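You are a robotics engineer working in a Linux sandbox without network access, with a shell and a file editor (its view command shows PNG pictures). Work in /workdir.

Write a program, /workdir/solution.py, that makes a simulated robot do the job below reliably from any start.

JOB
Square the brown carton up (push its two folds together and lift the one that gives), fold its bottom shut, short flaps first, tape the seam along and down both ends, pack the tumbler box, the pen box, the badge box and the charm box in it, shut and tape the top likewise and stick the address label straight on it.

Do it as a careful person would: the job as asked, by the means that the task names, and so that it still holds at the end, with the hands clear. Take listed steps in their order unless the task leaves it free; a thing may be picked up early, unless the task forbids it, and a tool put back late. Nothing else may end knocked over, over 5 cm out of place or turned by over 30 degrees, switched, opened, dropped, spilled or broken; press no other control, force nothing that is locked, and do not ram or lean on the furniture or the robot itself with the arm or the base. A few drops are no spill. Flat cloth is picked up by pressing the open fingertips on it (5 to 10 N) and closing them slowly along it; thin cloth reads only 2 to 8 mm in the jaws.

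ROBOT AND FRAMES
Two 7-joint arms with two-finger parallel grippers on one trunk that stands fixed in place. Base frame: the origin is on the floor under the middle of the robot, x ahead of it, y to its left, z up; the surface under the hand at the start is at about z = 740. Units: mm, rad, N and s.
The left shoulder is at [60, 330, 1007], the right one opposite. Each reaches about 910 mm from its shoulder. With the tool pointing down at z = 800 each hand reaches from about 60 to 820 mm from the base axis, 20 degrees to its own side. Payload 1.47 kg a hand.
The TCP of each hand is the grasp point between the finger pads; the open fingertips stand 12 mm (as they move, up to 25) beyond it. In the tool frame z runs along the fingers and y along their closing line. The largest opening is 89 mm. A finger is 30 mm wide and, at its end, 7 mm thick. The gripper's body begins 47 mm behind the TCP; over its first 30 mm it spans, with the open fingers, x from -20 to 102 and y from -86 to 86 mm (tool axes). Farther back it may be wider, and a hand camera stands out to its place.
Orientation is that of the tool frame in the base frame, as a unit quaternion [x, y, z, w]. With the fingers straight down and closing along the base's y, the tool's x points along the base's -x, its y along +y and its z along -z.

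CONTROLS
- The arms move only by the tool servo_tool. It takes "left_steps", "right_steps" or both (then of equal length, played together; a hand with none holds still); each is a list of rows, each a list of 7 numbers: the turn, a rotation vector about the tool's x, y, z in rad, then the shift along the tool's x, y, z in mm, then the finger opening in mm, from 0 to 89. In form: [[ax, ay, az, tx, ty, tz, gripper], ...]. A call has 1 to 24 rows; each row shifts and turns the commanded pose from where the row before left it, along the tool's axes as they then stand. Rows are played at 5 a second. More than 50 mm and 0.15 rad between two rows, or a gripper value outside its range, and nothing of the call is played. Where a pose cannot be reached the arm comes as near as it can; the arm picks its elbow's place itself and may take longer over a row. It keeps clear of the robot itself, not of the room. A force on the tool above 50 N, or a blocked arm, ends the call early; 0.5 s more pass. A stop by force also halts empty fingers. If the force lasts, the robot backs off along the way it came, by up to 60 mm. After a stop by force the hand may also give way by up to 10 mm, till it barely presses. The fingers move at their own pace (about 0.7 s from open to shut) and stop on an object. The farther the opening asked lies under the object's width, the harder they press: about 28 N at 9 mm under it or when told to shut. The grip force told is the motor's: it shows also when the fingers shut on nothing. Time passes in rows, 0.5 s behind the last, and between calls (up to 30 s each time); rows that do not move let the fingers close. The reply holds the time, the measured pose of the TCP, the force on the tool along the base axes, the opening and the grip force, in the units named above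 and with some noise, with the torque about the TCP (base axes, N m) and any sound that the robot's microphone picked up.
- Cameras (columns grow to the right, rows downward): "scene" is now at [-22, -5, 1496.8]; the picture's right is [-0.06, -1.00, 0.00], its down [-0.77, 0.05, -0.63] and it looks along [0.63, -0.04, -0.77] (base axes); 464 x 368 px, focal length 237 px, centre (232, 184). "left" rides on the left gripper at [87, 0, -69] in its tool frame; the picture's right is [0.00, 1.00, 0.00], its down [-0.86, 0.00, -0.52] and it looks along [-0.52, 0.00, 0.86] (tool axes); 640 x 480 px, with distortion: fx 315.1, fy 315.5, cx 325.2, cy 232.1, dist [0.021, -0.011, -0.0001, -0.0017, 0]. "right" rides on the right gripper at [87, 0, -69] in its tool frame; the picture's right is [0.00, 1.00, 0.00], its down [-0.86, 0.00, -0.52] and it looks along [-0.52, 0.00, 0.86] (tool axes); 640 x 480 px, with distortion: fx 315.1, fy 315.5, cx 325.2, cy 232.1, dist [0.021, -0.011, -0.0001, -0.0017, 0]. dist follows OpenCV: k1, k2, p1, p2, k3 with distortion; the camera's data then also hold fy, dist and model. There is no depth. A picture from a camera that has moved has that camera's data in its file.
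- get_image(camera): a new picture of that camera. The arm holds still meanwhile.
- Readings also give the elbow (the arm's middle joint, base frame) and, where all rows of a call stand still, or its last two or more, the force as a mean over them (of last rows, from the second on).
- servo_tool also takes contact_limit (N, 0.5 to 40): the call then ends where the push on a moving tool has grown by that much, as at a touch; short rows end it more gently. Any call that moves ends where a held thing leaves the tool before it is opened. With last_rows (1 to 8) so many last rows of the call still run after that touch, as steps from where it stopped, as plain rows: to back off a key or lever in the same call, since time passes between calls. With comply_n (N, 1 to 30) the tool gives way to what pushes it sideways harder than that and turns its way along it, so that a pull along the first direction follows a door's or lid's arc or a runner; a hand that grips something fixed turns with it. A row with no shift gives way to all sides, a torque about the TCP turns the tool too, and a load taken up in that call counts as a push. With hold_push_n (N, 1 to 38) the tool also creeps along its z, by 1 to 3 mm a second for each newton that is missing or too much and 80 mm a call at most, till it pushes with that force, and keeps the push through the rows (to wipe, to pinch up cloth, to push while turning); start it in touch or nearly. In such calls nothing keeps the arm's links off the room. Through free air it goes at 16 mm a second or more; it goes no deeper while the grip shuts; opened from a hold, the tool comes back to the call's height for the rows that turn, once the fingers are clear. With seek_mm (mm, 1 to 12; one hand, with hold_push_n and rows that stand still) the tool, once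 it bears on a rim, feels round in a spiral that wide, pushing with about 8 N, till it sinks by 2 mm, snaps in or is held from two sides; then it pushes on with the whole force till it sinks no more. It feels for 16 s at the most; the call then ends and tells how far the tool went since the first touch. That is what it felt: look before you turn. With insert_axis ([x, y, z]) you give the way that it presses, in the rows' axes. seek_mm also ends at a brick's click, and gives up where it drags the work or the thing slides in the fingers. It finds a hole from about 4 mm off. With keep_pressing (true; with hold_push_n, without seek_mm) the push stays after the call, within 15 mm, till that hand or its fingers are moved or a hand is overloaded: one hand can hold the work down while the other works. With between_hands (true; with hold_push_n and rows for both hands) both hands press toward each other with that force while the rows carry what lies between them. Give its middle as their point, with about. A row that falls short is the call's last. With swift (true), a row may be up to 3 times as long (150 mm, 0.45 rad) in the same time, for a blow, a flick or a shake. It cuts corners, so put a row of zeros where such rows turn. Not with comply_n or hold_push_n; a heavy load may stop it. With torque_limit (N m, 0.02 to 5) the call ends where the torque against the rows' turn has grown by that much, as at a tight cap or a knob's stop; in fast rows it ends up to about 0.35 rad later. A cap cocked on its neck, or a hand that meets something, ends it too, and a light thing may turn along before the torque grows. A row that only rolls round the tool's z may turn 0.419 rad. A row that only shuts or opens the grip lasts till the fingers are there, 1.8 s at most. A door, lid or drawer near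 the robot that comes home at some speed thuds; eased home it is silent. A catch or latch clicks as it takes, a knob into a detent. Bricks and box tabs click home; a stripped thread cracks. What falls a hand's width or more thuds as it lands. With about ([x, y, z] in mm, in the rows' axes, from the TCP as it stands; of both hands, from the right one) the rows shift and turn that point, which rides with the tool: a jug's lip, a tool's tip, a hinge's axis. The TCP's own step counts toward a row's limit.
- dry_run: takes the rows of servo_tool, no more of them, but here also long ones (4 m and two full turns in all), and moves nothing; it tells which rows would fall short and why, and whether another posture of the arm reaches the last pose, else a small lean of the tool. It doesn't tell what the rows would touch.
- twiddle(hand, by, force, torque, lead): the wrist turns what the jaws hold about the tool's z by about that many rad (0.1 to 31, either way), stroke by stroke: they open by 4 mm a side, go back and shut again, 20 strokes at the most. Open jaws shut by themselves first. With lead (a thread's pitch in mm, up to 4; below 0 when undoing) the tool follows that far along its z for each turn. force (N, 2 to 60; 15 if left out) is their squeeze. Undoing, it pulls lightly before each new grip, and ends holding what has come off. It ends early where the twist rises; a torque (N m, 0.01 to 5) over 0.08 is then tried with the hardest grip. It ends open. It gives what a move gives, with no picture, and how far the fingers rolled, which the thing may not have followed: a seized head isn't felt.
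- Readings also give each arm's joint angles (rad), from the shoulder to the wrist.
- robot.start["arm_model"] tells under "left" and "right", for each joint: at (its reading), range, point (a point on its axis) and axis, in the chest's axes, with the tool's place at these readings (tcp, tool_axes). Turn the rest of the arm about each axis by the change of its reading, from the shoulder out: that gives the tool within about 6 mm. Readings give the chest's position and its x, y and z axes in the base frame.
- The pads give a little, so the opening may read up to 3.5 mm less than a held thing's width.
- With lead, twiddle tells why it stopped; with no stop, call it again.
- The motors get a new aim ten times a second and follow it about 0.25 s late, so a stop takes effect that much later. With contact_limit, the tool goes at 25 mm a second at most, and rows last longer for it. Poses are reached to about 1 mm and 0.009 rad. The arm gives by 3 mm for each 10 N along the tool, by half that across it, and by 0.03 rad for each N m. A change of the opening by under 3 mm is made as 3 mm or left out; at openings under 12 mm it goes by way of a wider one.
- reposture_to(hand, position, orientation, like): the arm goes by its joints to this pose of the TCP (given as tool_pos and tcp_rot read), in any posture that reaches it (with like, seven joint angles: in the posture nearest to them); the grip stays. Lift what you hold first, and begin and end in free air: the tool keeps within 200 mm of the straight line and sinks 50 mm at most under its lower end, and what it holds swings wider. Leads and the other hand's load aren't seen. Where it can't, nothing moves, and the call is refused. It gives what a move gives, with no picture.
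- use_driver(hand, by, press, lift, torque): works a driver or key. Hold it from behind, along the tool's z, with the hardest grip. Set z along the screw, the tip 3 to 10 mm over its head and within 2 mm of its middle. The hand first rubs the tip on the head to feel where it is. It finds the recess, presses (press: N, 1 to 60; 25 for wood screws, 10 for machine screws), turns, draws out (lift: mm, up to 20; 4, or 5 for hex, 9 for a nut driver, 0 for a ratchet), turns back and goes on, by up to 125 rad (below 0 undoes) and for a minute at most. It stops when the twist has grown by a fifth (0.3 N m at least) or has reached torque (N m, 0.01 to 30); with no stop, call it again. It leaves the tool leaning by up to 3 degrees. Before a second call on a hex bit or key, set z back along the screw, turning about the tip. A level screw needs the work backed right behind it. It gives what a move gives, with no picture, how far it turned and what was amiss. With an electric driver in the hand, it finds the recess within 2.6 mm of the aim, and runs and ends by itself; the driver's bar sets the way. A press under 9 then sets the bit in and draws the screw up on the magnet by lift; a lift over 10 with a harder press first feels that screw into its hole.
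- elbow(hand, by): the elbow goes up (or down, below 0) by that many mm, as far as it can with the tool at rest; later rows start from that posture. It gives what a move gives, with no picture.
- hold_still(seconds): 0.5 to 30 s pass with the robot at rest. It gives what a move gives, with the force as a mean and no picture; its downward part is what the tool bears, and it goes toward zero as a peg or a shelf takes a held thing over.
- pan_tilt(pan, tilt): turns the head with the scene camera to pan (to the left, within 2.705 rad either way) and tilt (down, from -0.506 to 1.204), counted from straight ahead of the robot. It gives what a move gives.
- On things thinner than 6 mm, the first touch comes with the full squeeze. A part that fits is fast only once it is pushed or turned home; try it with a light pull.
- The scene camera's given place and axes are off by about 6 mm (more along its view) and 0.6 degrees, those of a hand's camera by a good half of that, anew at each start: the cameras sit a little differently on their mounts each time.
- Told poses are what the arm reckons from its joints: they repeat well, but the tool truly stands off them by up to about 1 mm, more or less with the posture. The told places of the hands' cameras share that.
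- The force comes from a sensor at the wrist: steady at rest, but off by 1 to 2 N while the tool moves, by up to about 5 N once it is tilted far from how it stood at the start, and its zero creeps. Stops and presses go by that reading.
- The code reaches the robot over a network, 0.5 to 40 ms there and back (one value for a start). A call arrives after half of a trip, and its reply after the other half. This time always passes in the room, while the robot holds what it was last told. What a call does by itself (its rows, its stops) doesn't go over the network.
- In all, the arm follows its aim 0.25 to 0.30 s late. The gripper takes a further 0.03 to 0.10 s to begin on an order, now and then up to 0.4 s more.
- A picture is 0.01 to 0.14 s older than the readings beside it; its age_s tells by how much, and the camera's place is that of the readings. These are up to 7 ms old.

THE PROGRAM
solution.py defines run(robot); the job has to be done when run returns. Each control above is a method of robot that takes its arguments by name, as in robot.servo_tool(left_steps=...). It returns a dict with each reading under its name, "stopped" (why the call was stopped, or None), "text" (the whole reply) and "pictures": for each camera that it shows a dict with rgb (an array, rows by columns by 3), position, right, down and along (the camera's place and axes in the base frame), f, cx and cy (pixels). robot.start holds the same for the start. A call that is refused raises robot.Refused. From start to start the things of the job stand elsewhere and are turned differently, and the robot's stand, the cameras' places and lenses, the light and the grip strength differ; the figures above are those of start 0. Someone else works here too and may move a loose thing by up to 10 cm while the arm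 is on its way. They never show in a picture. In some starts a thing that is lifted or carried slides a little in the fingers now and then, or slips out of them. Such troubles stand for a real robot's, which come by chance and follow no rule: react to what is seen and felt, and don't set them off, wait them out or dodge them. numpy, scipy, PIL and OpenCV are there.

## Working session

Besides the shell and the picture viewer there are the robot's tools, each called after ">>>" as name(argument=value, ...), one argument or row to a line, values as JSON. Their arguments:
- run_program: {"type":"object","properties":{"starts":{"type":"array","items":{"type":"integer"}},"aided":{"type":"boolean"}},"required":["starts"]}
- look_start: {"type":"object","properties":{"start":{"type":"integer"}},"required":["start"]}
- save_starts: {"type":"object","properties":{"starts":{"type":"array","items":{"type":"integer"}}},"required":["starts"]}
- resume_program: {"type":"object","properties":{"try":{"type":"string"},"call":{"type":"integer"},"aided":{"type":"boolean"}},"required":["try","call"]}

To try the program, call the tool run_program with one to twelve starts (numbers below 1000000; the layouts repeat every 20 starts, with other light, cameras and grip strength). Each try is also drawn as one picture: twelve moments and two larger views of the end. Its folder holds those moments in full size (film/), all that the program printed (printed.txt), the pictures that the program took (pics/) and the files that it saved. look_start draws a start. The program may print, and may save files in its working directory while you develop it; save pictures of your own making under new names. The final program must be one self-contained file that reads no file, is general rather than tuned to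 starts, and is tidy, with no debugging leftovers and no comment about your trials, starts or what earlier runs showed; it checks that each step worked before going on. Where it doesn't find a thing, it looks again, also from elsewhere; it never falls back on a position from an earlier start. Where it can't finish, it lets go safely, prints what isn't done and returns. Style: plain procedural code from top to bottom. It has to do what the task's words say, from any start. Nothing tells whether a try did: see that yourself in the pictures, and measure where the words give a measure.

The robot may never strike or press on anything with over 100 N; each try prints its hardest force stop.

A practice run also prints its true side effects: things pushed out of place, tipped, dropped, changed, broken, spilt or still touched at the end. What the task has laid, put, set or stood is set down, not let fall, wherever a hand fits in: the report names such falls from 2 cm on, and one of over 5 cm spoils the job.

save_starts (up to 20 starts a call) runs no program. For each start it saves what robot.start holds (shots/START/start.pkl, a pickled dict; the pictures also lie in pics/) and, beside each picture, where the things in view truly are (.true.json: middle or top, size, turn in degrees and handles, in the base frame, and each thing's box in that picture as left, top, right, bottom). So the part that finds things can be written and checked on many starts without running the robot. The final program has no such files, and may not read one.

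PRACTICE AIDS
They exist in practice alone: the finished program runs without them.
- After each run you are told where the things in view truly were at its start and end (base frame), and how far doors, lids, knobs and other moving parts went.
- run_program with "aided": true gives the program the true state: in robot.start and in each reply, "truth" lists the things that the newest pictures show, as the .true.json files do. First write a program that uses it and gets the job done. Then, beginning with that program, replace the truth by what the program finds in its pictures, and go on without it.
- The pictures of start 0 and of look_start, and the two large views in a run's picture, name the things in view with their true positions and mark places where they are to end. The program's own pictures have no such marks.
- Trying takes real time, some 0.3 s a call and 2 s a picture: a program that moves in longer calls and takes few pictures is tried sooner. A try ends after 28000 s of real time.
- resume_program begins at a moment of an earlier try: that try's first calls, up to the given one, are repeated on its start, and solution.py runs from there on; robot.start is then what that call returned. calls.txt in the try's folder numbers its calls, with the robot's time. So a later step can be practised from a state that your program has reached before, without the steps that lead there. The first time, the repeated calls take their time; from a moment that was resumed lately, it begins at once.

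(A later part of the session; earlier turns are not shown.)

```bash
cd /workdir/src; cat p2_vision.py p3_find.py p8_run.py d0_debug.py
```

```text
# ---------------------------------------------------------------- pictures

# Hue, hue tolerance and least and most saturation, after white balance.
COLOURS = {'carton': (32, 9, 0.27, 0.57), 'tape': (30, 9, 0.6, 0.9), 'gun': (217, 14, 0.3, 1),
           'tumbler box': (179, 14, 0.3, 1), 'pen box': (334, 20, 0.16, 0.7), 'badge box': (50, 8, 0.42, 1),
           'charm box': (267, 18, 0.2, 1)}
CAMERA_AT = np.array([87, 0, -69])


def white_of(camera, rgb):
    """The colour of the table, the brightest large thing in view; its tint is that of most of the camera's pictures."""
    pixels = rgb.reshape(-1, 3).astype(float)
    weakest = pixels.min(1)
    low, high = np.percentile(weakest, [75, 95])
    white = np.median(pixels[(weakest >= low) & (weakest <= high)], 0)
    state['tints'][camera].append(unit(white))
    return np.median(state['tints'][camera], 0) * np.linalg.norm(white)


def picture(camera):
    shot = state['robot'].get_image(camera=camera)['pictures'][camera]
    lens = np.array([[shot['f'], 0, shot['cx']], [0, shot.get('fy', shot['f']), shot['cy']], [0, 0, 1]])
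    rgb = cv2.undistort(shot['rgb'], lens, np.array(shot.get('dist', np.zeros(5)), float))
    rgb = cv2.GaussianBlur((rgb / white_of(camera, shot['rgb'])).astype(np.float32), (0, 0), 0.7)
    hue, saturation, value = cv2.split(cv2.cvtColor(rgb, cv2.COLOR_RGB2HSV))
    error = measured(camera)[1] @ state['camera_error'][camera] if camera in HANDS else 0
    return {'place': np.array(shot['position'], float) - error, 'hue': hue, 'saturation': saturation, 'value': value,
            'matrix': lens @ np.array([shot['right'], shot['down'], shot['along']], float)}


def project(view, points):
    image = (np.asarray(points, float) - view['place']) @ view['matrix'].T
    return image[..., :2] / np.maximum(image[..., 2:], 20)


def back_project(view, columns, rows, height):
    """The x and y at which these pixels show that height."""
    rays = np.linalg.solve(view['matrix'], [columns, rows, np.ones_like(rows)])
    return view['place'][:2, None] + rays[:2] * (height - view['place'][2]) / np.minimum(rays[2], -1e-6)


def sample(view, image, points):
    """The values of an image where these points show in it; 0 outside."""
    pixels = project(view, points).astype(np.float32).reshape(-1, np.shape(points)[-2], 2)
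    return cv2.remap(image.astype(np.float32), pixels, None, cv2.INTER_LINEAR).reshape(np.shape(points)[:-1])


def coloured(view, name):
    hue, tolerance, least, most = COLOURS[name]
    return ((abs(wrap(view['hue'] - hue)) < tolerance) & (view['saturation'] > least) & (view['saturation'] < most)
            & (view['value'] > 0.14))


def plain(view):
    return (view['saturation'] < 0.13) & (view['value'] > 0.42)


def evidence_of(view, name):
    """1 where a pixel has the thing's colour, -1 where it shows the background, 0 where it tells nothing."""
    lettering = np.ones((view['value'].shape[1] // 100 | 1,) * 2, np.uint8)
    if name == 'label block':
        dark = ((view['value'] < 0.48) & (view['saturation'] < 0.35)).astype(np.uint8)
        for hand in HANDS:
            skin = swept([measured(hand)])
            skin = skin[(skin - view['place']) @ view['matrix'][2] > 40]
            dark[silhouette(view, [(skin, 1)] if len(skin) else [], 0, 0) > 0] = 0
        return (dark + cv2.morphologyEx(dark, cv2.MORPH_OPEN, lettering)) / np.float32(2) - (view['value'] > 0.48)
    if name == 'label':
        member, background = plain(view), coloured(view, 'carton') | coloured(view, 'tape')
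    else:
        member = cv2.morphologyEx(coloured(view, name).astype(np.uint8), cv2.MORPH_CLOSE, lettering) > 0
        background = plain(view) | coloured(view, 'carton')
    return member.astype(np.float32) - (background & ~member)


def cuboid(size, middle=(0, 0), foot=0):
    return np.array([[middle[0] + i * size[0] / 2, middle[1] + j * size[1] / 2, foot + k * size[2]]
                     for i in (-1, 1) for j in (-1, 1) for k in (0, 1)])


def silhouette(view, shape, at, turn):
    """A shape is a list of convex parts, each (corners, shade); shade 0 hides what was drawn before."""
    canvas = np.zeros(view['value'].shape, np.uint8)
    axes = np.array([heading(turn), heading(turn + 90), Z])
    for corners, shade in shape:
        pixels = np.clip(project(view, at + corners @ axes), -3000, 3000)
        cv2.fillConvexPoly(canvas, cv2.convexHull((16 * pixels).round().astype(np.int32)), shade, shift=4)
    return canvas


def fit(view, evidence, shape, at, turn, first=16, last=0.5):
    """Slides and turns a shape till it covers the most evidence; gives that sum, the place and the heading."""
    lever = np.linalg.norm(np.vstack([corners for corners, _ in shape])[:, :2], axis=1).max()
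    moves = [(i, j, k) for i in (0, -1, 1) for j in (0, -1, 1) for k in (0, -1, 1)]
    step = first
    while True:
        tries = [(at + step * (i * heading(turn) + j * heading(turn + 90)), turn + np.degrees(k * step / lever))
                 for i, j, k in moves]
        masks = [silhouette(view, shape, *placing) for placing in tries]
        sums = [cv2.mean(evidence, mask)[0] * cv2.countNonZero(mask) for mask in masks]
        best = int(np.argmax(sums))
        at, turn = tries[best]
        if best == 0 and step <= last:
            return sums[0], at, turn
        step /= 1 if best else 2


def match(view, name, shapes, at, turns):
    """The best fit among shapes and headings near a place. Its 'seen' is the share of it that shows as it should."""
    evidence = evidence_of(view, name)
    soft = cv2.GaussianBlur(evidence, (0, 0), evidence.shape[1] / 450)
    rough = [(*fit(view, soft, shape, at, turn, last=4), index) for index, shape in enumerate(shapes) for turn in turns]
    tipped_odds = 0.88 if name in BOXES else 1
    _, at, turn, index = max(rough, key=lambda result: result[0] * (tipped_odds if result[3] else 1))
    total, at, turn = fit(view, soft, shapes[index], at, turn, first=4)
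    inside = evidence[silhouette(view, shapes[index], at, turn) > 0]
    pixels = project(view, at + shapes[index][0][0] @ [heading(turn), heading(turn + 90), Z])
    whole = ((pixels > -8) & (pixels < np.array(evidence.shape[::-1]) + 8)).all()
    return {'at': at, 'turn': turn, 'shape': index, 'sum': total, 'whole': whole, 'seen': inside.mean() if inside.size else 0}


def blobs(view, name, height):
    """Where patches of a thing's colour lie on the work table, the largest first."""
    patches = (evidence_of(view, name) > 0.5).astype(np.uint8)
    rows, columns = np.nonzero(patches)
    patches[rows, columns] = on_table(back_project(view, columns, rows, TABLE + height))
    _, _, stats, middles = cv2.connectedComponentsWithStats(patches)
    order = [i for i in 1 + np.argsort(-stats[1:, cv2.CC_STAT_AREA]) if stats[i, cv2.CC_STAT_AREA] >= 8]
    return [point(place, TABLE) for place in back_project(view, *middles[order].T, TABLE + height).T]


def on_table(place, margin=0):
    near, left = state['table']
    return (abs(place[0] - near - 340) < 340 - margin) & (abs(place[1] - left + 625) < 625 - margin)


def find_table(view):
    """The x of the work table's near edge and the y of its left edge."""
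    xs, ys = np.arange(120, 800, 4.0), np.arange(-300, 700, 4.0)
    grid = np.stack([*np.meshgrid(xs, ys, indexing='ij'), np.full((len(xs), len(ys)), TABLE)], -1)
    top = cv2.morphologyEx((sample(view, plain(view), grid) > 0.5).astype(np.uint8), cv2.MORPH_OPEN, np.ones((3, 3)))
    _, labels, stats, _ = cv2.connectedComponentsWithStats(top)
    top = labels == 1 + np.argmax(stats[1:, cv2.CC_STAT_AREA])
    near = np.percentile([xs[column.argmax()] for column in top[:, (ys > -150) & (ys < 280)].T if column.any()], 30)
    left = np.median([ys[::-1][row.argmax()] for row in top[(xs > near + 20) & (xs < near + 300), ::-1] if row.any()])
    return near, left


# ---------------------------------------------------------------- finding things

BOXES = {'tumbler box': (160, 56, 56), 'pen box': (155, 32, 24), 'badge box': (56, 56, 30), 'charm box': (70, 48, 24)}
FLAT = (410, 272, 13)
LENGTH, WIDTH = 247, 177
LABEL = (114, 76)


def solid(size):
    return size, [(cuboid(size), 1)]


def forms_of(name):
    """The ways in which a thing can show, each a size and a shape."""
    if name == 'carton':
        return state['carton forms']
    if name == 'gun':
        hub = np.array([np.array([33.5, 12, 57]) + 36 * heading(angle) for angle in range(0, 360, 15)])
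        plate = np.array([(-42, -26, 60), (68, -27, 60), (150, 50, 60), (-42, 32, 60)])
        roll_up = [(cuboid((123, 19, 31), (-87, -13), 16), 1), (hub, 1)]
        plate_up = [(cuboid((123, 19, 31), (-87, 15), 12), 1), (hub * [1, -1, 1], 1), (plate, 0)]
        on_edge = [(cuboid((123, 31, 22), foot=8), 1)]       # the handle alone
        return [((310, 126, 60), shape) for shape in ([roll_up, plate_up, on_edge] if 'gun home' in state else [roll_up])]
    if name == 'label block':
        return [((117, 104, 92), [(cuboid((58, 96, 89)), 1), (cuboid((76, 116, 12)), 1), (cuboid((117, 78, 0), foot=90), 0)])]
    a, b, c = BOXES[name]
    return [solid(size) for size in dict.fromkeys([(a, b, c), (a, c, b), (b, c, a)])]


def spot(view, name):
    """The best match of a thing in a picture as a block, or None."""
    sizes, shapes = zip(*forms_of(name))
    turns = range(0, 360 if name == 'gun' else 180, 45)
    places = blobs(view, name, sizes[0][2] / 2)[:{'gun': 3, 'label block': 6}.get(name, 1)]
    matches = [match(view, name, shapes, place, turns) for place in places]
    if name == 'carton' and name in things:
        matches.append(match(view, name, shapes, things[name]['at'], [things[name]['turn']]))
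    matches = [found for found in matches if found['seen'] > 0.15 and on_table(found['at'])]
    if not matches:
        return None
    best = max(matches, key=lambda found: found['sum'] * found['seen'])
    return dict(block(best['at'], best['turn'], sizes[best['shape']]), form=best['shape'],
                clear=best['whole'] and best['seen'] > 0.7)


def viewpoint(target, distance, side, tilt):
    """The pose from which the hand's camera sees a target, a little above its picture's middle."""
    axes = frame(heading(side) * sin(tilt + 24) - Z * cos(tilt + 24), heading(side))
    return target - distance * (heading(side) * sin(tilt) - Z * cos(tilt)) - axes @ CAMERA_AT, axes, 89


def look(hand, target, distance, tilt=0, aside=0):
    """A picture from as near to that tilt as the arm and the things around allow."""
    side = bearing(target - shoulder(hand)) + aside
    tilts = [*range(tilt, 60, 5), *range(tilt - 5, -30, -5)]
    poses = [viewpoint(target, distance + more, side, other) for more in (0, 80) for other in tilts]
    for pose in poses:
        if 300 < stretch(hand, pose) < 680 and clearance([pose], others()) > 30:
            make_way(hand, pose)
            travel(hand, pose)
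            break
    return picture(hand)


def make_way(hand, *poses):
    """Parks the other hand if it is near these poses and not at work."""
    other = HANDS[hand == 'left']
    forearm = np.linspace(aim(other)[0], reading(other, 'elbow'), 6)
    near = min(np.linalg.norm(forearm - pose[0], axis=1).min() for pose in poses) < 400
    if near and np.linalg.norm(force(other)) < 5:
        park(other)


def nearer_hand(place):
    return 'left' if place[1] > -60 else 'right'


def search_places():
    near, left = state['table']
    return [np.array([near + x, left - y, TABLE]) for y in (230, 600, 970) for x in (400, 150)]


def find(name):
    """Looks where a thing was last, then where the head camera shows it, then all over the table."""
    height = forms_of(name)[0][0][2]
    distance, tilt = {'carton': (400 if height < 50 else 310, 0), 'label block': (280, 25)}.get(name, (330, 0))
    for target in ([things[name]['at']] if name in things else []) + [None] + search_places():
        if target is None:
            found = spot(picture('scene'), name)
            if not found:
                continue
            target = found['at']
        for aside in (0, 0, 50, -50):
            view = look(nearer_hand(target), point(target, TABLE + height), distance, tilt, aside)
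            found = spot(view, name)
            if not found:
                break
            if found['clear']:
                things[name] = found
                if np.linalg.norm(found['at'] - target) < 60:
                    return view
            target = found['at']
    raise RuntimeError('the %s was not found' % name)


def find_flat_carton():
    """Its heading points to the fold that lies 170 mm from the slot in the upper layer."""
    state['carton forms'] = [solid(FLAT)]
    view = find('carton')
    carton = things['carton']
    along, across = heading(carton['turn']), heading(carton['turn'] + 90)
    lines = np.array([[carton['at'] + 12 * Z + a * along + b * across for b in np.r_[-128:-58:4, 58:128:4]]
                      for a in np.r_[-47:-22, 23:48]])
    light = sample(view, view['value'], lines).mean(1).reshape(2, -1)
    darkness = 1 - light.min(1) / np.median(light, axis=1)
    carton['turn'] = 90 + wrap(carton['turn'] + 180 * (darkness[0] > darkness[1]) - 90)


def true_up_camera():
    """Two looks at the carton from opposite sides tell how far the right camera sits off its given place."""
    carton, places = things['carton'], []
    for aside in (90, -90):
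        found = spot(look('right', carton['at'] + carton['size'][2] * Z, 300, 0, aside), 'carton')
        places += [found['at']] if found and found['clear'] else []
    if len(places) == 2 and np.linalg.norm(places[1] - places[0]) < 25:
        state['camera_error']['right'] += measured('right')[1].T @ (places[1] - places[0]) / 2
        carton['at'] = np.mean(places, axis=0)


def survey():
    """Finds the table and all that stands on it."""
    for hand in HANDS:
        park(hand)
    view = picture('scene')
    near, left = state['table'] = find_table(view)
    state['fixtures'] = [block((near + 660 + step / 2, left - 620), 0, (400 - step, 460, 45 + 1.4 * step))
                         for step in range(0, 170, 32)]       # the poster that leans at the back
    state['fixtures'].append(block((500, left - 1410), 0, (2000, 200, 1000)))        # the wall on the right
    state['carton forms'] = [solid(FLAT)]
    for name in ('carton', 'gun', 'label block', *BOXES):
        found = spot(view, name)
        if found:
            things[name] = found
    find('gun')
    state['gun home'] = things['gun']
    find_flat_carton()
    find('label block')
    view = look('left', np.array([near + 290, left - 280, TABLE]), 430)
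    for name in BOXES:
        found = spot(view, name)
        if found and found['clear'] and found['form'] == 0:
            things[name] = found
        else:
            find(name)


# ---------------------------------------------------------------- the job

def let_go():
    """Sets down whatever is still held and takes both hands away."""
    if state.get('carton held'):
        move({hand: [shifted(aim(hand), (TABLE + 60 - aim(hand)[0][2]) * Z)] for hand in HANDS}, contact_limit=5)
        release_carton()
    if 'gun home' in state and 'gun' not in things:
        lay_gun_down()
    for hand in HANDS:
        if len(state['load'][hand]):
            lower(hand, shifted(aim(hand), (TABLE + 50 - aim(hand)[0][2]) * Z))
            release(hand, reading(hand, 'width') + 12)
        back_off(hand, raised(hand, aim(hand), 1020))
        park(hand)


def run(robot):
    begin(robot)
    steps = [('finding the things', survey), ('choosing a place to work', choose_work_place),
             ('squaring the carton up', square_up), ('standing it on its top flaps', stand_carton),
             ('folding the bottom', fold_flaps, INVERTED), ('taping the bottom', tape_seam, INVERTED),
             ('turning the carton over', flip_carton), ('packing the boxes', pack_boxes),
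             ('folding the top', fold_flaps, UPRIGHT), ('taping the top', tape_seam, UPRIGHT),
             ('sticking the label on', stick_label)]
    try:
        while steps:
            steps[0][1](*steps[0][2:])
            steps.pop(0)
        print('The carton is packed, taped and labelled.')
    except Exception as trouble:
        print('Stopped: %s. Not done: %s.' % (trouble, ', '.join(step[0] for step in steps)))
    try:
        let_go()
    except Exception as trouble:
        print('The hands could not be parked: %s.' % trouble)


# ---------------------------------------------------------------- development only
import json, time, sys, traceback
np.set_printoptions(precision=1, suppress=True, linewidth=200)
LOG = open('log.txt', 'w')
TRUE = {}
def log(*a):
    print('%.0f' % state['readings'].get('clock', 0), *a, file=LOG, flush=True)
def save(camera, name):
    c = state['robot'].get_image(camera=camera)['pictures'][camera]
    cv2.imwrite(name + '.png', c['rgb'][..., ::-1])
    json.dump({k: (v.tolist() if hasattr(v, 'tolist') else v) for k, v in c.items() if k != 'rgb'}, open(name + '.json', 'w'))
_move, _change_posture, _spot, _picture = move, change_posture, spot, picture
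def caller():
    f = sys._getframe(2); names = []
    while f and len(names) < 2:
        if f.f_code.co_name not in ('go', 'move', '<lambda>', 'both', 'wrapped', '<listcomp>'): names.append(f.f_code.co_name)
        f = f.f_back
    return '<'.join(names)
def move(paths, *a, **k):
    if len(a) > 2: log('RESUMED', list(paths), state['readings']['stopped'][:70], *[force(h) for h in paths])
    r = _move(paths, *a, **k)
    log(caller(), *['%s %s F%s w%.1f' % (h[0], measured(h)[0].round().astype(int), force(h), reading(h, 'width')) + (' g%.0f' % reading(h, 'finger_force') if 'gun' not in things and h == 'right' else '') for h in paths], *(['| l %s F%s T%s' % (measured('left')[0], force('left'), (reading('left', 'torque') * 10))] if 'roller at' in state and 'left' not in paths else []), state['readings'].get('text', '').partition('heard')[2].strip().split('\n')[0][:40], ('STOP ' + r[:110]) if r else '')
    if r and 'short' in r: log('   joints', [reading(h, 'joint angles').round(2).tolist() for h in paths], [p[-1][0] for p in paths.values()], state['readings']['text'].split('head pan')[-1][20:250].strip())
    return r
def change_posture(hand, path, tried):
    q = reading(hand, 'joint angles'); r = _change_posture(hand, path, tried); log('POSTURE', hand, q, reading(hand, 'joint angles'), r or ''); return r
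COUNT = [0]
def picture(camera):
    robot = state['robot']
    class Spy:
        def get_image(self, camera):
            r = robot.get_image(camera=camera); c = r['pictures'][camera]; COUNT[0] += 1; name = 'v%02d' % COUNT[0]
            cv2.imwrite(name + '.png', c['rgb'][..., ::-1])
            json.dump(dict({k: (v.tolist() if hasattr(v, 'tolist') else v) for k, v in c.items() if k != 'rgb'}, camera=camera), open(name + '.json', 'w'))
            TRUE.clear(); TRUE.update({t['name'].replace('brown carton ', ''): t for t in r.get('truth', [])})
            return r
    state['robot'] = Spy()
    try: return _picture(camera)
    finally: state['robot'] = robot
def spot(view, name):
    f = _spot(view, name); t = TRUE.get({'gun': 'blue tape gun'}.get(name, name)); s = ''
    if t and 'centre' in t: s = 'true %s %s' % (t['centre'], t['yaw'])
    if name == 'carton' and 'left wall' in TRUE and 'right wall' in TRUE and 'brown carton' in TRUE:
        s = 'true %s %s ' % ((np.array(TRUE['left wall']['centre']) + TRUE['right wall']['centre']) / 2, TRUE['brown carton']['yaw'] + 180) + ' '.join('%s=%.0f' % (''.join(w[0] if w != 'back' else 'k' for w in n.split()), t['now']) for n, t in sorted(TRUE.items()) if 'now' in t)
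    log('SPOT v%02d' % COUNT[0], name, f and '%s %.1f form %d %s' % (f['at'][:2], f['turn'], f['form'], 'clear' if f['clear'] else 'UNCLEAR'), s)
    return f
def traced(f):
    def wrapped(*a, **k):
        log('==', f.__name__, *[x for x in a if isinstance(x, (str, int, float, tuple)) and len(str(x)) < 40])
        try: r = f(*a, **k)
        except Exception as e: log('RAISED', f.__name__, repr(e)[:200], '' if isinstance(e, RuntimeError) else traceback.format_exc()); raise
        if isinstance(r, (bool, np.bool_, float)): log('   ->', f.__name__, r if isinstance(r, (bool, np.bool_)) else round(r, 1))
        if f.__name__ in KEEP: dump(f.__name__)
        return r
    return wrapped
KEEP = ('survey', 'choose_work_place', 'square_up', 'stand_carton', 'fold_flaps', 'tape_seam', 'flip_carton', 'pack_boxes', 'pack', 'stick_label')
def dump(name):
    wait(0.5)
    d = {k: v for k, v in state.items() if k not in ('robot', 'readings', 'sounds', 'work room', 'fixtures')}
    import pickle; pickle.dump((d, things, state['fixtures']), open('at%04.0f_%s.pkl' % (state['readings']['clock'], name), 'wb'))
for n in KEEP + ('plan_drag', 'raise_fold', 'turn_carton', 'true_up_camera', 'fold_short_flaps', 'fold_long_flaps', 'bridge_flaps', 'take_gun', 'turn_gun_round', 'tip_gun_over', 'touch_right_end', 'allow_for_slide', 'centre_carton', 'run_tape', 'poise_gun', 'lay_gun_down', 'flip_gun', 'slide', 'keep_gun_at_home', 'hold_beside_seam', 'roll', 'lift_gun', 'move_aside', 'lay_flat', 'make_room_for', 'carry', 'seize', 'lower', 'bear_down', 'inside', 'tape_share', 'is_taped', 'lay_label', 'rub_label', 'push_to_near_wall', 'take_label', 'let_go'):
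    globals()[n] = traced(globals()[n])

def restore(robot, data):
    import pickle, base64
    d, t, f = pickle.loads(base64.b64decode(data))
    state.update(d); state.update(robot=robot, readings=dict(robot.start), sounds=[], fixtures=f); things.update(t)
    state['work room'] = np.zeros((1, 3))
_match = match
def match(view, name, *a):
    f = _match(view, name, *a)
    if name == 'label': log('LABEL v%02d' % COUNT[0], f, TRUE.get('address label'))
    return f
_set_elbow = set_elbow
def set_elbow(hand, height):
    e = reading(hand, 'elbow'); _set_elbow(hand, height); log('ELBOW', hand, e, reading(hand, 'elbow'), reading(hand, 'joint angles').round(2).tolist())
_swing_like = swing_like
def swing_like(hand, pose, posture):
    q = reading(hand, 'joint angles'); r = _swing_like(hand, pose, posture); log('SWING', hand, q, reading(hand, 'joint angles'), r); return r

def snap(tag, *cameras):
    for camera in cameras:
        r = state['robot'].get_image(camera=camera); cv2.imwrite('s%04.0f_%s_%s.png' % (state['readings']['clock'], tag, camera), r['pictures'][camera]['rgb'][..., ::-1])
        for t in r.get('truth', []):
            if 'label' in t['name']: log('TRUTH', tag, {k: v for k, v in t.items() if k not in ('box',)})
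def snapped(f, *cameras):
    def wrapped(*a, **k):
        r = f(*a, **k); snap('label', *cameras); return r
    return wrapped
for n in ('take_label', 'lay_label'):
    globals()[n] = snapped(globals()[n], 'left', 'scene')
_can_follow = can_follow
def can_follow(hand, path):
    e = ease(hand, reading(hand, 'joint angles')[None], [aim(hand), *path])[0]
    t = state['robot'].dry_run(**{hand + '_steps': rows_of([aim(hand), *path])[:24]})['text']; ok = e > 0.03 and 'fall short' not in t
    if not ok: log('CANNOT', hand, 'ease %.2f' % e, reading(hand, 'joint angles').round(2).tolist(), len(path), t[:220].replace('\n', ' | '))
    return ok
```

```bash
cd /workdir/src; cat p4_boxes.py p7_label.py
```

```text
# ---------------------------------------------------------------- carrying boxes

SQUEEZE = 4     # how far the jaws are told to shut beyond a box's width; more would dent the tumbler box


def grip_on(box, grasp, wider=0):
    """A grasp is the camera's side from the box's heading, the lean and the shift toward that side."""
    side, lean, shift = grasp
    toward = heading(box['turn'] + side)
    axes = frame(-Z * cos(lean) - toward * sin(lean), toward)
    width = box['size'][int(side % 180 == 0)]
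    tips = box['at'] + shift * toward + (max(4, box['size'][2] - 32) + 15 * abs(sin(lean))) * Z
    return opened(tips_at(tips, axes, width), min(89, width + wider))


def over(pose, height=110):
    return shifted(pose, -height * pose[1][:, 2])


def grasps_of(box):
    for side in (0, 180, 90, 270):
        length, width = box['size'][:2] if side % 180 == 0 else box['size'][1::-1]
        if width < 75:
            for shift in (0, -30, 30, -55, 55) if length > 100 else (0,):
                for lean in (0, -15, 15, -30, -42):
                    yield side, lean, shift


def grip_room(hand, name, box, grasp):
    """The clearance of a grasp from all other things, less a margin for each touch at this box; 0 if it is beyond the arm."""
    pose = grip_on(box, grasp, 22)
    if not 300 < max(stretch(hand, pose), stretch(hand, over(pose))) < 700:
        return 0
    return clearance([over(pose, height) for height in (0, 25, 50, 80, 110)], others(name)) - 4 * state['touches'].count(name)


def grip_path(box, grasp):
    return [over(grip_on(box, grasp, 22)), grip_on(box, grasp, 22)]


def packing_grasp(name, box, room):
    """The handiest grasp for the right hand with that much room, or None.

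    In the carton the camera has to point inward, and the hand has to lean away from the end wall.
    """
    lean, handy = (0, 70) if box['size'][0] > 100 else (15, -15)
    sides = (0, 180, 90, 270) if box['size'][0] == box['size'][1] else (0, 180)
    for grasp in [(side, lean, 0) for side in sorted(sides, key=lambda side: abs(wrap(box['turn'] + side - handy)))]:
        if grip_room('right', name, box, grasp) > room and reachable('right', grip_path(box, grasp), 0.08 + room / 100):
            return grasp
    return None


def is_free(name, goal):
    body, (near, left) = points_of(goal), state['table']
    return body[:, 0].min() > near + 20 and body[:, 1].max() < left - 20 and gaps(body, others(name)).min() > 25


def hemmed_in(name, box):
    """Whether the carton, once it stands at the work place, would keep both hands from gripping a box."""
    carton = [block(state['work place'], WORK_TURN, (LENGTH, WIDTH, 188))]
    return gaps(points_of(box), carton).min() < 75 and not any(
        grip_room(hand, name, box, grasp) > 10 and clearance(filled_in(grip_path(box, grasp)), carton) > 10
        for hand in HANDS for grasp in grasps_of(box))


def plan_move(name, *rooms):
    """A hand, a grasp (at the box's middle if possible) and a free place outside the room for the work, or None.

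    At that place the right hand has one of these rooms to take the box for packing; a room of 0 waives that.
    """
    box, (near, left) = things[name], state['table']
    options = [(min(15, grip_room(hand, name, box, grasp)), hand, grasp) for hand in HANDS for grasp in grasps_of(box)]
    options.sort(key=lambda option: abs(option[2][1]) / 10 + abs(option[2][2]) / 20 - option[0])
    goals = [block((x, y), turn, box['size']) for x in np.arange(near + 60, near + 430, 30)
             for y in np.arange(-150, left - 60, 30) for turn in range(0, 180, 30)]
    goals = [goal for goal in goals if is_free(name, goal) and gaps(state['work room'], [goal]).min() > 20]
    goals.sort(key=lambda goal: abs(np.linalg.norm((goal['at'] - shoulder('right'))[:2]) - 560))
    for centred in (True, False):
        grips = [(hand, grasp) for room, hand, grasp in options if room > 5 and centred == (grasp[2] == 0)]
        grips = [(hand, grasp) for hand, grasp in grips[:10] if reachable(hand, grip_path(box, grasp))]
        for room, goal, (hand, grasp) in itertools.product(rooms, goals, grips):
            if (grip_room(hand, name, goal, grasp) > 10 and (not room or packing_grasp(name, goal, room))
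                    and not hemmed_in(name, goal) and reachable(hand, grip_path(goal, grasp))):
                return hand, grasp, goal
    return None


def ways_out(name):
    """The shifts that bring a box which cannot be gripped to a place where it can."""
    box = things[name]
    room = min(8, gaps(points_of(box), others(name)).min() - 1)
    for shift in [distance * heading(toward) for distance in (40, 80, 120, 160, 200) for toward in range(60, 301, 15)]:
        goal = dict(box, at=box['at'] + shift)
        if (is_free(name, goal) and gaps(points_of(box) + np.linspace(0, shift, 9)[:, None], others(name)).min() >= room
                and max(grip_room(hand, name, goal, grasp) for hand in HANDS for grasp in grasps_of(goal)) >= 18):
            yield shift


def slide(name, shifts, newtons):
    """Presses the fingertips on top of a thing and draws it by the first of these shifts that a hand can make."""
    thing = things[name]
    for shift in shifts:
        options = []
        for hand, lean, aside, camera in itertools.product(HANDS, (15, 30, 45), (0, -35, 35), (0, 90, -90)):
            outward = bearing(thing['at'] - shoulder(hand)) + aside
            axes = frame(heading(outward) * sin(lean) - Z * cos(lean), heading(outward + camera))
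            first = tips_on(thing['at'] + thing['size'][2] * Z, Z, axes, 0)
            path = [shifted(first, 30 * Z), first, shifted(first, shift)]
            if max(stretch(hand, pose) for pose in path) < 700:
                options.append((clearance(filled_in(path), others(name)), hand, path))
        for room, hand, path in sorted(options, key=lambda option: -min(option[0], 25))[:4]:
            if room > 6 and reachable(hand, path):
                make_way(hand, *path)
                insist(travel(hand, *path))
                bear_down(hand, path[1], newtons)
                go(hand, shifted(aim(hand), shift), step=8)
                back_off(hand, shifted(aim(hand), 30 * Z))
                things[name] = dict(thing, at=thing['at'] + shift)
                return
    raise RuntimeError('the %s cannot be reached or has no free place' % name)


def seize(hand, name, grasp, onward):
    """Takes a box after a last look at it. False if it was not there or did not stay in the jaws."""
    box = things[name]
    make_way(hand, grip_on(box, grasp), *onward)
    insist(travel(hand, *grip_path(box, grasp)))
    found = spot(picture(hand), name)
    if not found or found['form'] != box['form'] or np.linalg.norm(found['at'] - box['at']) > 15:
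        return False
    period = 90 if box['size'][0] == box['size'][1] else 180
    if found['clear']:
        box.update(at=found['at'], turn=box['turn'] + wrap(found['turn'] - box['turn'], period))
    grip, width = grip_on(box, grasp, 22), grip_on(box, grasp)[2]
    if go(hand, over(grip), over(grip, 25 + box['size'][2] / 2), step=25) or go(hand, grip, contact_limit=8):
        state['touches'].append(name)
    else:
        set_jaws(hand, width - SQUEEZE)
        grip = opened(grip, width - SQUEEZE)
        if holds(hand, width) and not go(hand, over(grip, 20), step=7) and not go(hand, over(grip)) and holds(hand, width):
            state['load'][hand] = (points_of(things.pop(name)) - grip[0]) @ grip[1]
            return True
    set_jaws(hand, min(89, width + 22))
    back_off(hand, over(aim(hand)))
    return False


def holds(hand, width):
    return abs(reading(hand, 'width') + 1 - width) < 5 and reading(hand, 'finger_force') > 4


def lower(hand, pose):
    """Lowers what the hand holds till it stands. Gives how far above the pose that was."""
    if not go(hand, shifted(pose, 12 * Z), contact_limit=5):
        go(hand, shifted(pose, -36 * Z), step=1.5, contact_limit=4)
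    return measured(hand)[0][2] - pose[0][2]


def release(hand, opening):
    set_jaws(hand, min(89, opening))
    state['load'][hand] = ()


def carry(name, hand, grasp, goal, entry, slack):
    """Carries a box to a place, which it comes down to from the height entry.

    If it is stopped more than slack above that place, it goes back to where it stood.
    """
    source, width = things[name], grip_on(goal, grasp)[2]
    place = grip_on(goal, grasp, -SQUEEZE)
    above = shifted(place, (entry - goal['at'][2]) * Z)
    if not seize(hand, name, grasp, [above]):
        return
    if (travel(hand, above, place) or not holds(hand, width) or lower(hand, place) > slack) and holds(hand, width):
        back_off(hand, raised(hand, aim(hand), above[0][2]))
        goal, place = source, grip_on(source, grasp, -SQUEEZE)
        above = shifted(place, 70 * Z)
        insist(travel(hand, above, place))
        lower(hand, place)
    release(hand, width + 9)
    back_off(hand, shifted(aim(hand), max(0, above[0][2] + 40 - aim(hand)[0][2]) * Z))
    things[name] = dict(goal, form=source['form'])


def move_aside(name):
    plan = plan_move(name, 16, 7) or plan_move(name, 0)
    if plan:
        carry(name, *plan, TABLE + 70, 18)
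    else:
        slide(name, ways_out(name), 7)
    find(name)


def make_room_for(name):
    """Moves another box out of a place where the right hand could take this one."""
    work_room = state['work room']
    for other in [other for other in BOXES if other in things and other != name]:
        box = things.pop(other)
        plan = plan_move(name, 16, 7)
        things[other] = box
        if plan:
            state['work room'] = np.vstack([work_room, points_of(dict(plan[2], size=plan[2]['size'] + 50 * Y))])
            move_aside(other)
            state['work room'] = work_room
            return


def lay_flat(name):
    """Takes a box that stands on end by its top and tips it over a bottom edge; if there is no room, moves it."""
    box = things[name]
    for hand, side in itertools.product(HANDS, (90, 270, 0, 180)):
        grasp, way = (side, 45, 0), -heading(box['turn'] + side)
        depth, width = box['size'][:2] if side % 180 == 0 else box['size'][1::-1]
        edge, (place, axes, opening) = box['at'] + way * depth / 2, grip_on(box, grasp, -SQUEEZE)
        turns = [spin(np.cross(Z, way), angle) for angle in range(0, 91, 15)]
        arc = [(edge + turn @ (place - edge), turn @ axes, opening) for turn in turns]
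        path = [opened(pose, width + 22) for pose in (over(arc[0]), *arc, over(arc[-1]))]
        goal = block(edge + way * box['size'][2] / 2, bearing(way), (box['size'][2], width, depth))
        if is_free(name, goal) and clearance(path, others(name)) > 10 and reachable(hand, path):
            make_way(hand, *path)
            insist(travel(hand, *path))
            if not go(hand, path[1], contact_limit=8):
                set_jaws(hand, opening)
                go(hand, *arc, step=10, twist=4)
            set_jaws(hand, width + 22)
            back_off(hand, over(aim(hand)))
            things[name] = goal
            return find(name)
    return move_aside(name)


def clear_work_room(points):
    """Moves the boxes that stand in the room which the next steps need."""
    state['work room'] = points[points[:, 2] < TABLE + 90]
    for _ in range(10):
        in_the_way = [name for name in BOXES if gaps(state['work room'], [things[name]]).min() < 8 or hemmed_in(name, things[name])]
        if not in_the_way:
            return
        move_aside(in_the_way[0])
    raise RuntimeError('the boxes could not be moved out of the way')


# ---------------------------------------------------------------- packing

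def in_carton(along, across, height):
    """A point from the carton's middle: along its seam, across it away from the robot, and at a height."""
    carton = things['carton']
    return point(carton['at'] + along * heading(carton['turn']) + across * heading(carton['turn'] - 90), height)


def push_to_near_wall():
    """Slides the tumbler box from the middle of the carton to its near wall, which makes room for the others."""
    along, across = heading(things['carton']['turn']), heading(things['carton']['turn'] - 90)
    path = [tips_at(in_carton(-33, place, height), frame(-Z * cos(tilt) + across * sin(tilt), along), 0)
            for place, height, tilt in ((52, 960, 20), (52, 810, 20), (52, 785, 20), (42, 782, 14), (34, 778, 6),
                                        (26, 772, 0), (15, 770, -5), (0, 770, -8), (-17, 770, -8), (-8, 775, -4), (0, 980, 0))]
    insist(travel('right', *path))
    if not go('right', path[1], step=15) and not go('right', path[2], contact_limit=6):
        go('right', *path[3:-2], step=5, contact_limit=10)
        back_off('right', path[-2])
    back_off('right', shifted(aim('right'), (1005 - aim('right')[0][2]) * Z))


def inside(name):
    """Whether a box shows within the carton's walls, seen from above."""
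    view = look('right', in_carton(0, 0, TABLE + 187), 260)
    floor = np.array([[in_carton(along, across, TABLE + 40) for along in range(-120, 121, 4)] for across in range(-84, 85, 4)])
    return 16 * sample(view, coloured(view, name), floor).sum() > 500


def pack(name, along, height):
    """Sets a box down in the carton; the long ones go to its right end and the small ones to its left."""
    across = {'tumbler box': -4, 'pen box': 12}.get(name, 0)
    for _ in range(8):
        box = things[name]
        if box['size'][2] > 60:
            lay_flat(name)
            continue
        grasp = packing_grasp(name, box, 7)
        if grasp is None:
            if not plan_move(name, 7):
                make_room_for(name)
            move_aside(name)
            continue
        goal = dict(box, at=in_carton(along, across, height), turn=things['carton']['turn'] - 180 * (along > 0) - grasp[0])
        carry(name, 'right', grasp, goal, TABLE + 220, TABLE + 102 - height - box['size'][2])
        if inside(name):
            return things.pop(name)
        things[name] = box
        find_carton()
        find(name)
    raise RuntimeError('the %s could not be packed' % name)


def pack_boxes():
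    floor = TABLE + 7
    state['work room'] = points_of(dict(things['carton'], size=things['carton']['size'] + 20))
    pack('tumbler box', -33, floor)
    push_to_near_wall()
    pack('pen box', -33, floor)
    badge = pack('badge box', 82, floor)
    pack('charm box', 74, floor + badge['size'][2])
    find_carton()


# ---------------------------------------------------------------- the label

PINCHING_POSTURE = np.array([0.8, 0.6, -0.2, 2.3, -2.4, 1.3, 1.5])       # the wrist above the level hand


def pinch_pose(tips, pointing, pitch, camera_side, opening):
    """The jaws one above the other, with the fingers pointing that way and down by pitch."""
    axes = frame(heading(pointing) * cos(pitch) - Z * sin(pitch), heading(pointing + 90 * camera_side))
    return tips - 25 * axes[:, 2], axes, opening


def laying_pose(camera_side, height, pitch, back=0, opening=0):
    return pinch_pose(in_carton(42 + back, 41, UPRIGHT + height), things['carton']['turn'] - 180, pitch, camera_side, opening)


def take_label():
    """Pinches the end of the label that stands out over its block; gives the side on which the camera then is."""
    for _ in range(4):
        find('label block')
        stand = things['label block']
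        pointing = wrap(stand['turn'], 180)
        end = stand['at'] + 90 * Z - 42 * heading(pointing)
        paths = {side: [pinch_pose(end - back * heading(pointing), pointing, 0, side, 24) for back in (50, 0)] for side in (-1, 1)}
        sides = [side for side in paths if clearance(paths[side], others('label block')) > 10 and reachable('left', paths[side])]
        if not sides:
            break
        ready, pinch = paths[sides[0]]
        make_way('left', ready)
        take_posture('left', ready, PINCHING_POSTURE)
        if travel('left', ready, pinch) or go('left', pinch, step=10, contact_limit=6):
            back_off('left', shifted(aim('left'), -30 * heading(pointing)))
            continue
        set_jaws('left', 0)
        go('left', opened(shifted(pinch, 50 * Z), 0), step=5)
        state['load']['left'] = np.array([[x, y, 125] for x in (-38, 38) for y in (-50, 50)])
        return sides[0]
    raise RuntimeError('the label could not be taken')


def label_on_carton():
    """Where the label lies on the carton, seen from above, or None."""
    view = look('right', in_carton(0, 0, UPRIGHT), 280)
    top_face, label = ([(cuboid((*size, 0), foot=UPRIGHT - TABLE), 1)] for size in ((LENGTH - 4, WIDTH - 4), LABEL))
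    view['value'] *= silhouette(view, top_face, things['carton']['at'], things['carton']['turn'])      # the table is white too
    found = match(view, 'label', [label], in_carton(0, 41, TABLE), [things['carton']['turn']])
    return found if found['seen'] > 0.3 and gaps(found['at'][None] + Z, [things['carton']])[0] < 0 else None


def lay_label(side):
    """Lowers the label till its free end lies on the carton, and draws the jaws off its other end."""
    make_way('left', laying_pose(side, 100, 38))
    insist(travel('left', laying_pose(side, 100, 38), laying_pose(side, 16, 38), laying_pose(side, 16, 42, 50)))
    insist(go('left', laying_pose(side, 16, 38), step=8))
    go('left', laying_pose(side, 17, 42, 0, 10))
    go('left', laying_pose(side, 17, 42, 50, 10), step=5)
    state['load']['left'] = ()
    back_off('left', shifted(aim('left'), 80 * Z))


def rub_label(label):
    """Presses it on all over, from its middle outward."""
    lengthwise = heading(things['carton']['turn'] + wrap(label['turn'] - things['carton']['turn'], 180))
    poses = [tips_on(point(label['at'] + along * lengthwise, UPRIGHT), Z, pitched(lengthwise, 65), opening)
             for opening in (14, 50) for along in (0, -24, -48, 24, 48)]
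    make_way('left', *poses)
    insist(travel('left', shifted(poses[0], 15 * Z), *poses))
    for pose in poses:
        insist(go('left', shifted(pose, 15 * Z)))
        bear_down('left', shifted(pose, -3 * Z), 9)
        back_off('left', shifted(pose, 15 * Z))
    back_off('left', shifted(aim('left'), 80 * Z))


def stick_label():
    for _ in range(3):
        lay_label(take_label())
        label = label_on_carton()
        if label:
            rub_label(label)
            label = label_on_carton()
            if not label or abs(wrap(label['turn'] - things['carton']['turn'], 90)) > 6:
                raise RuntimeError('the label does not lie straight on the carton')
            return
    raise RuntimeError('the label did not stay on the carton')
```

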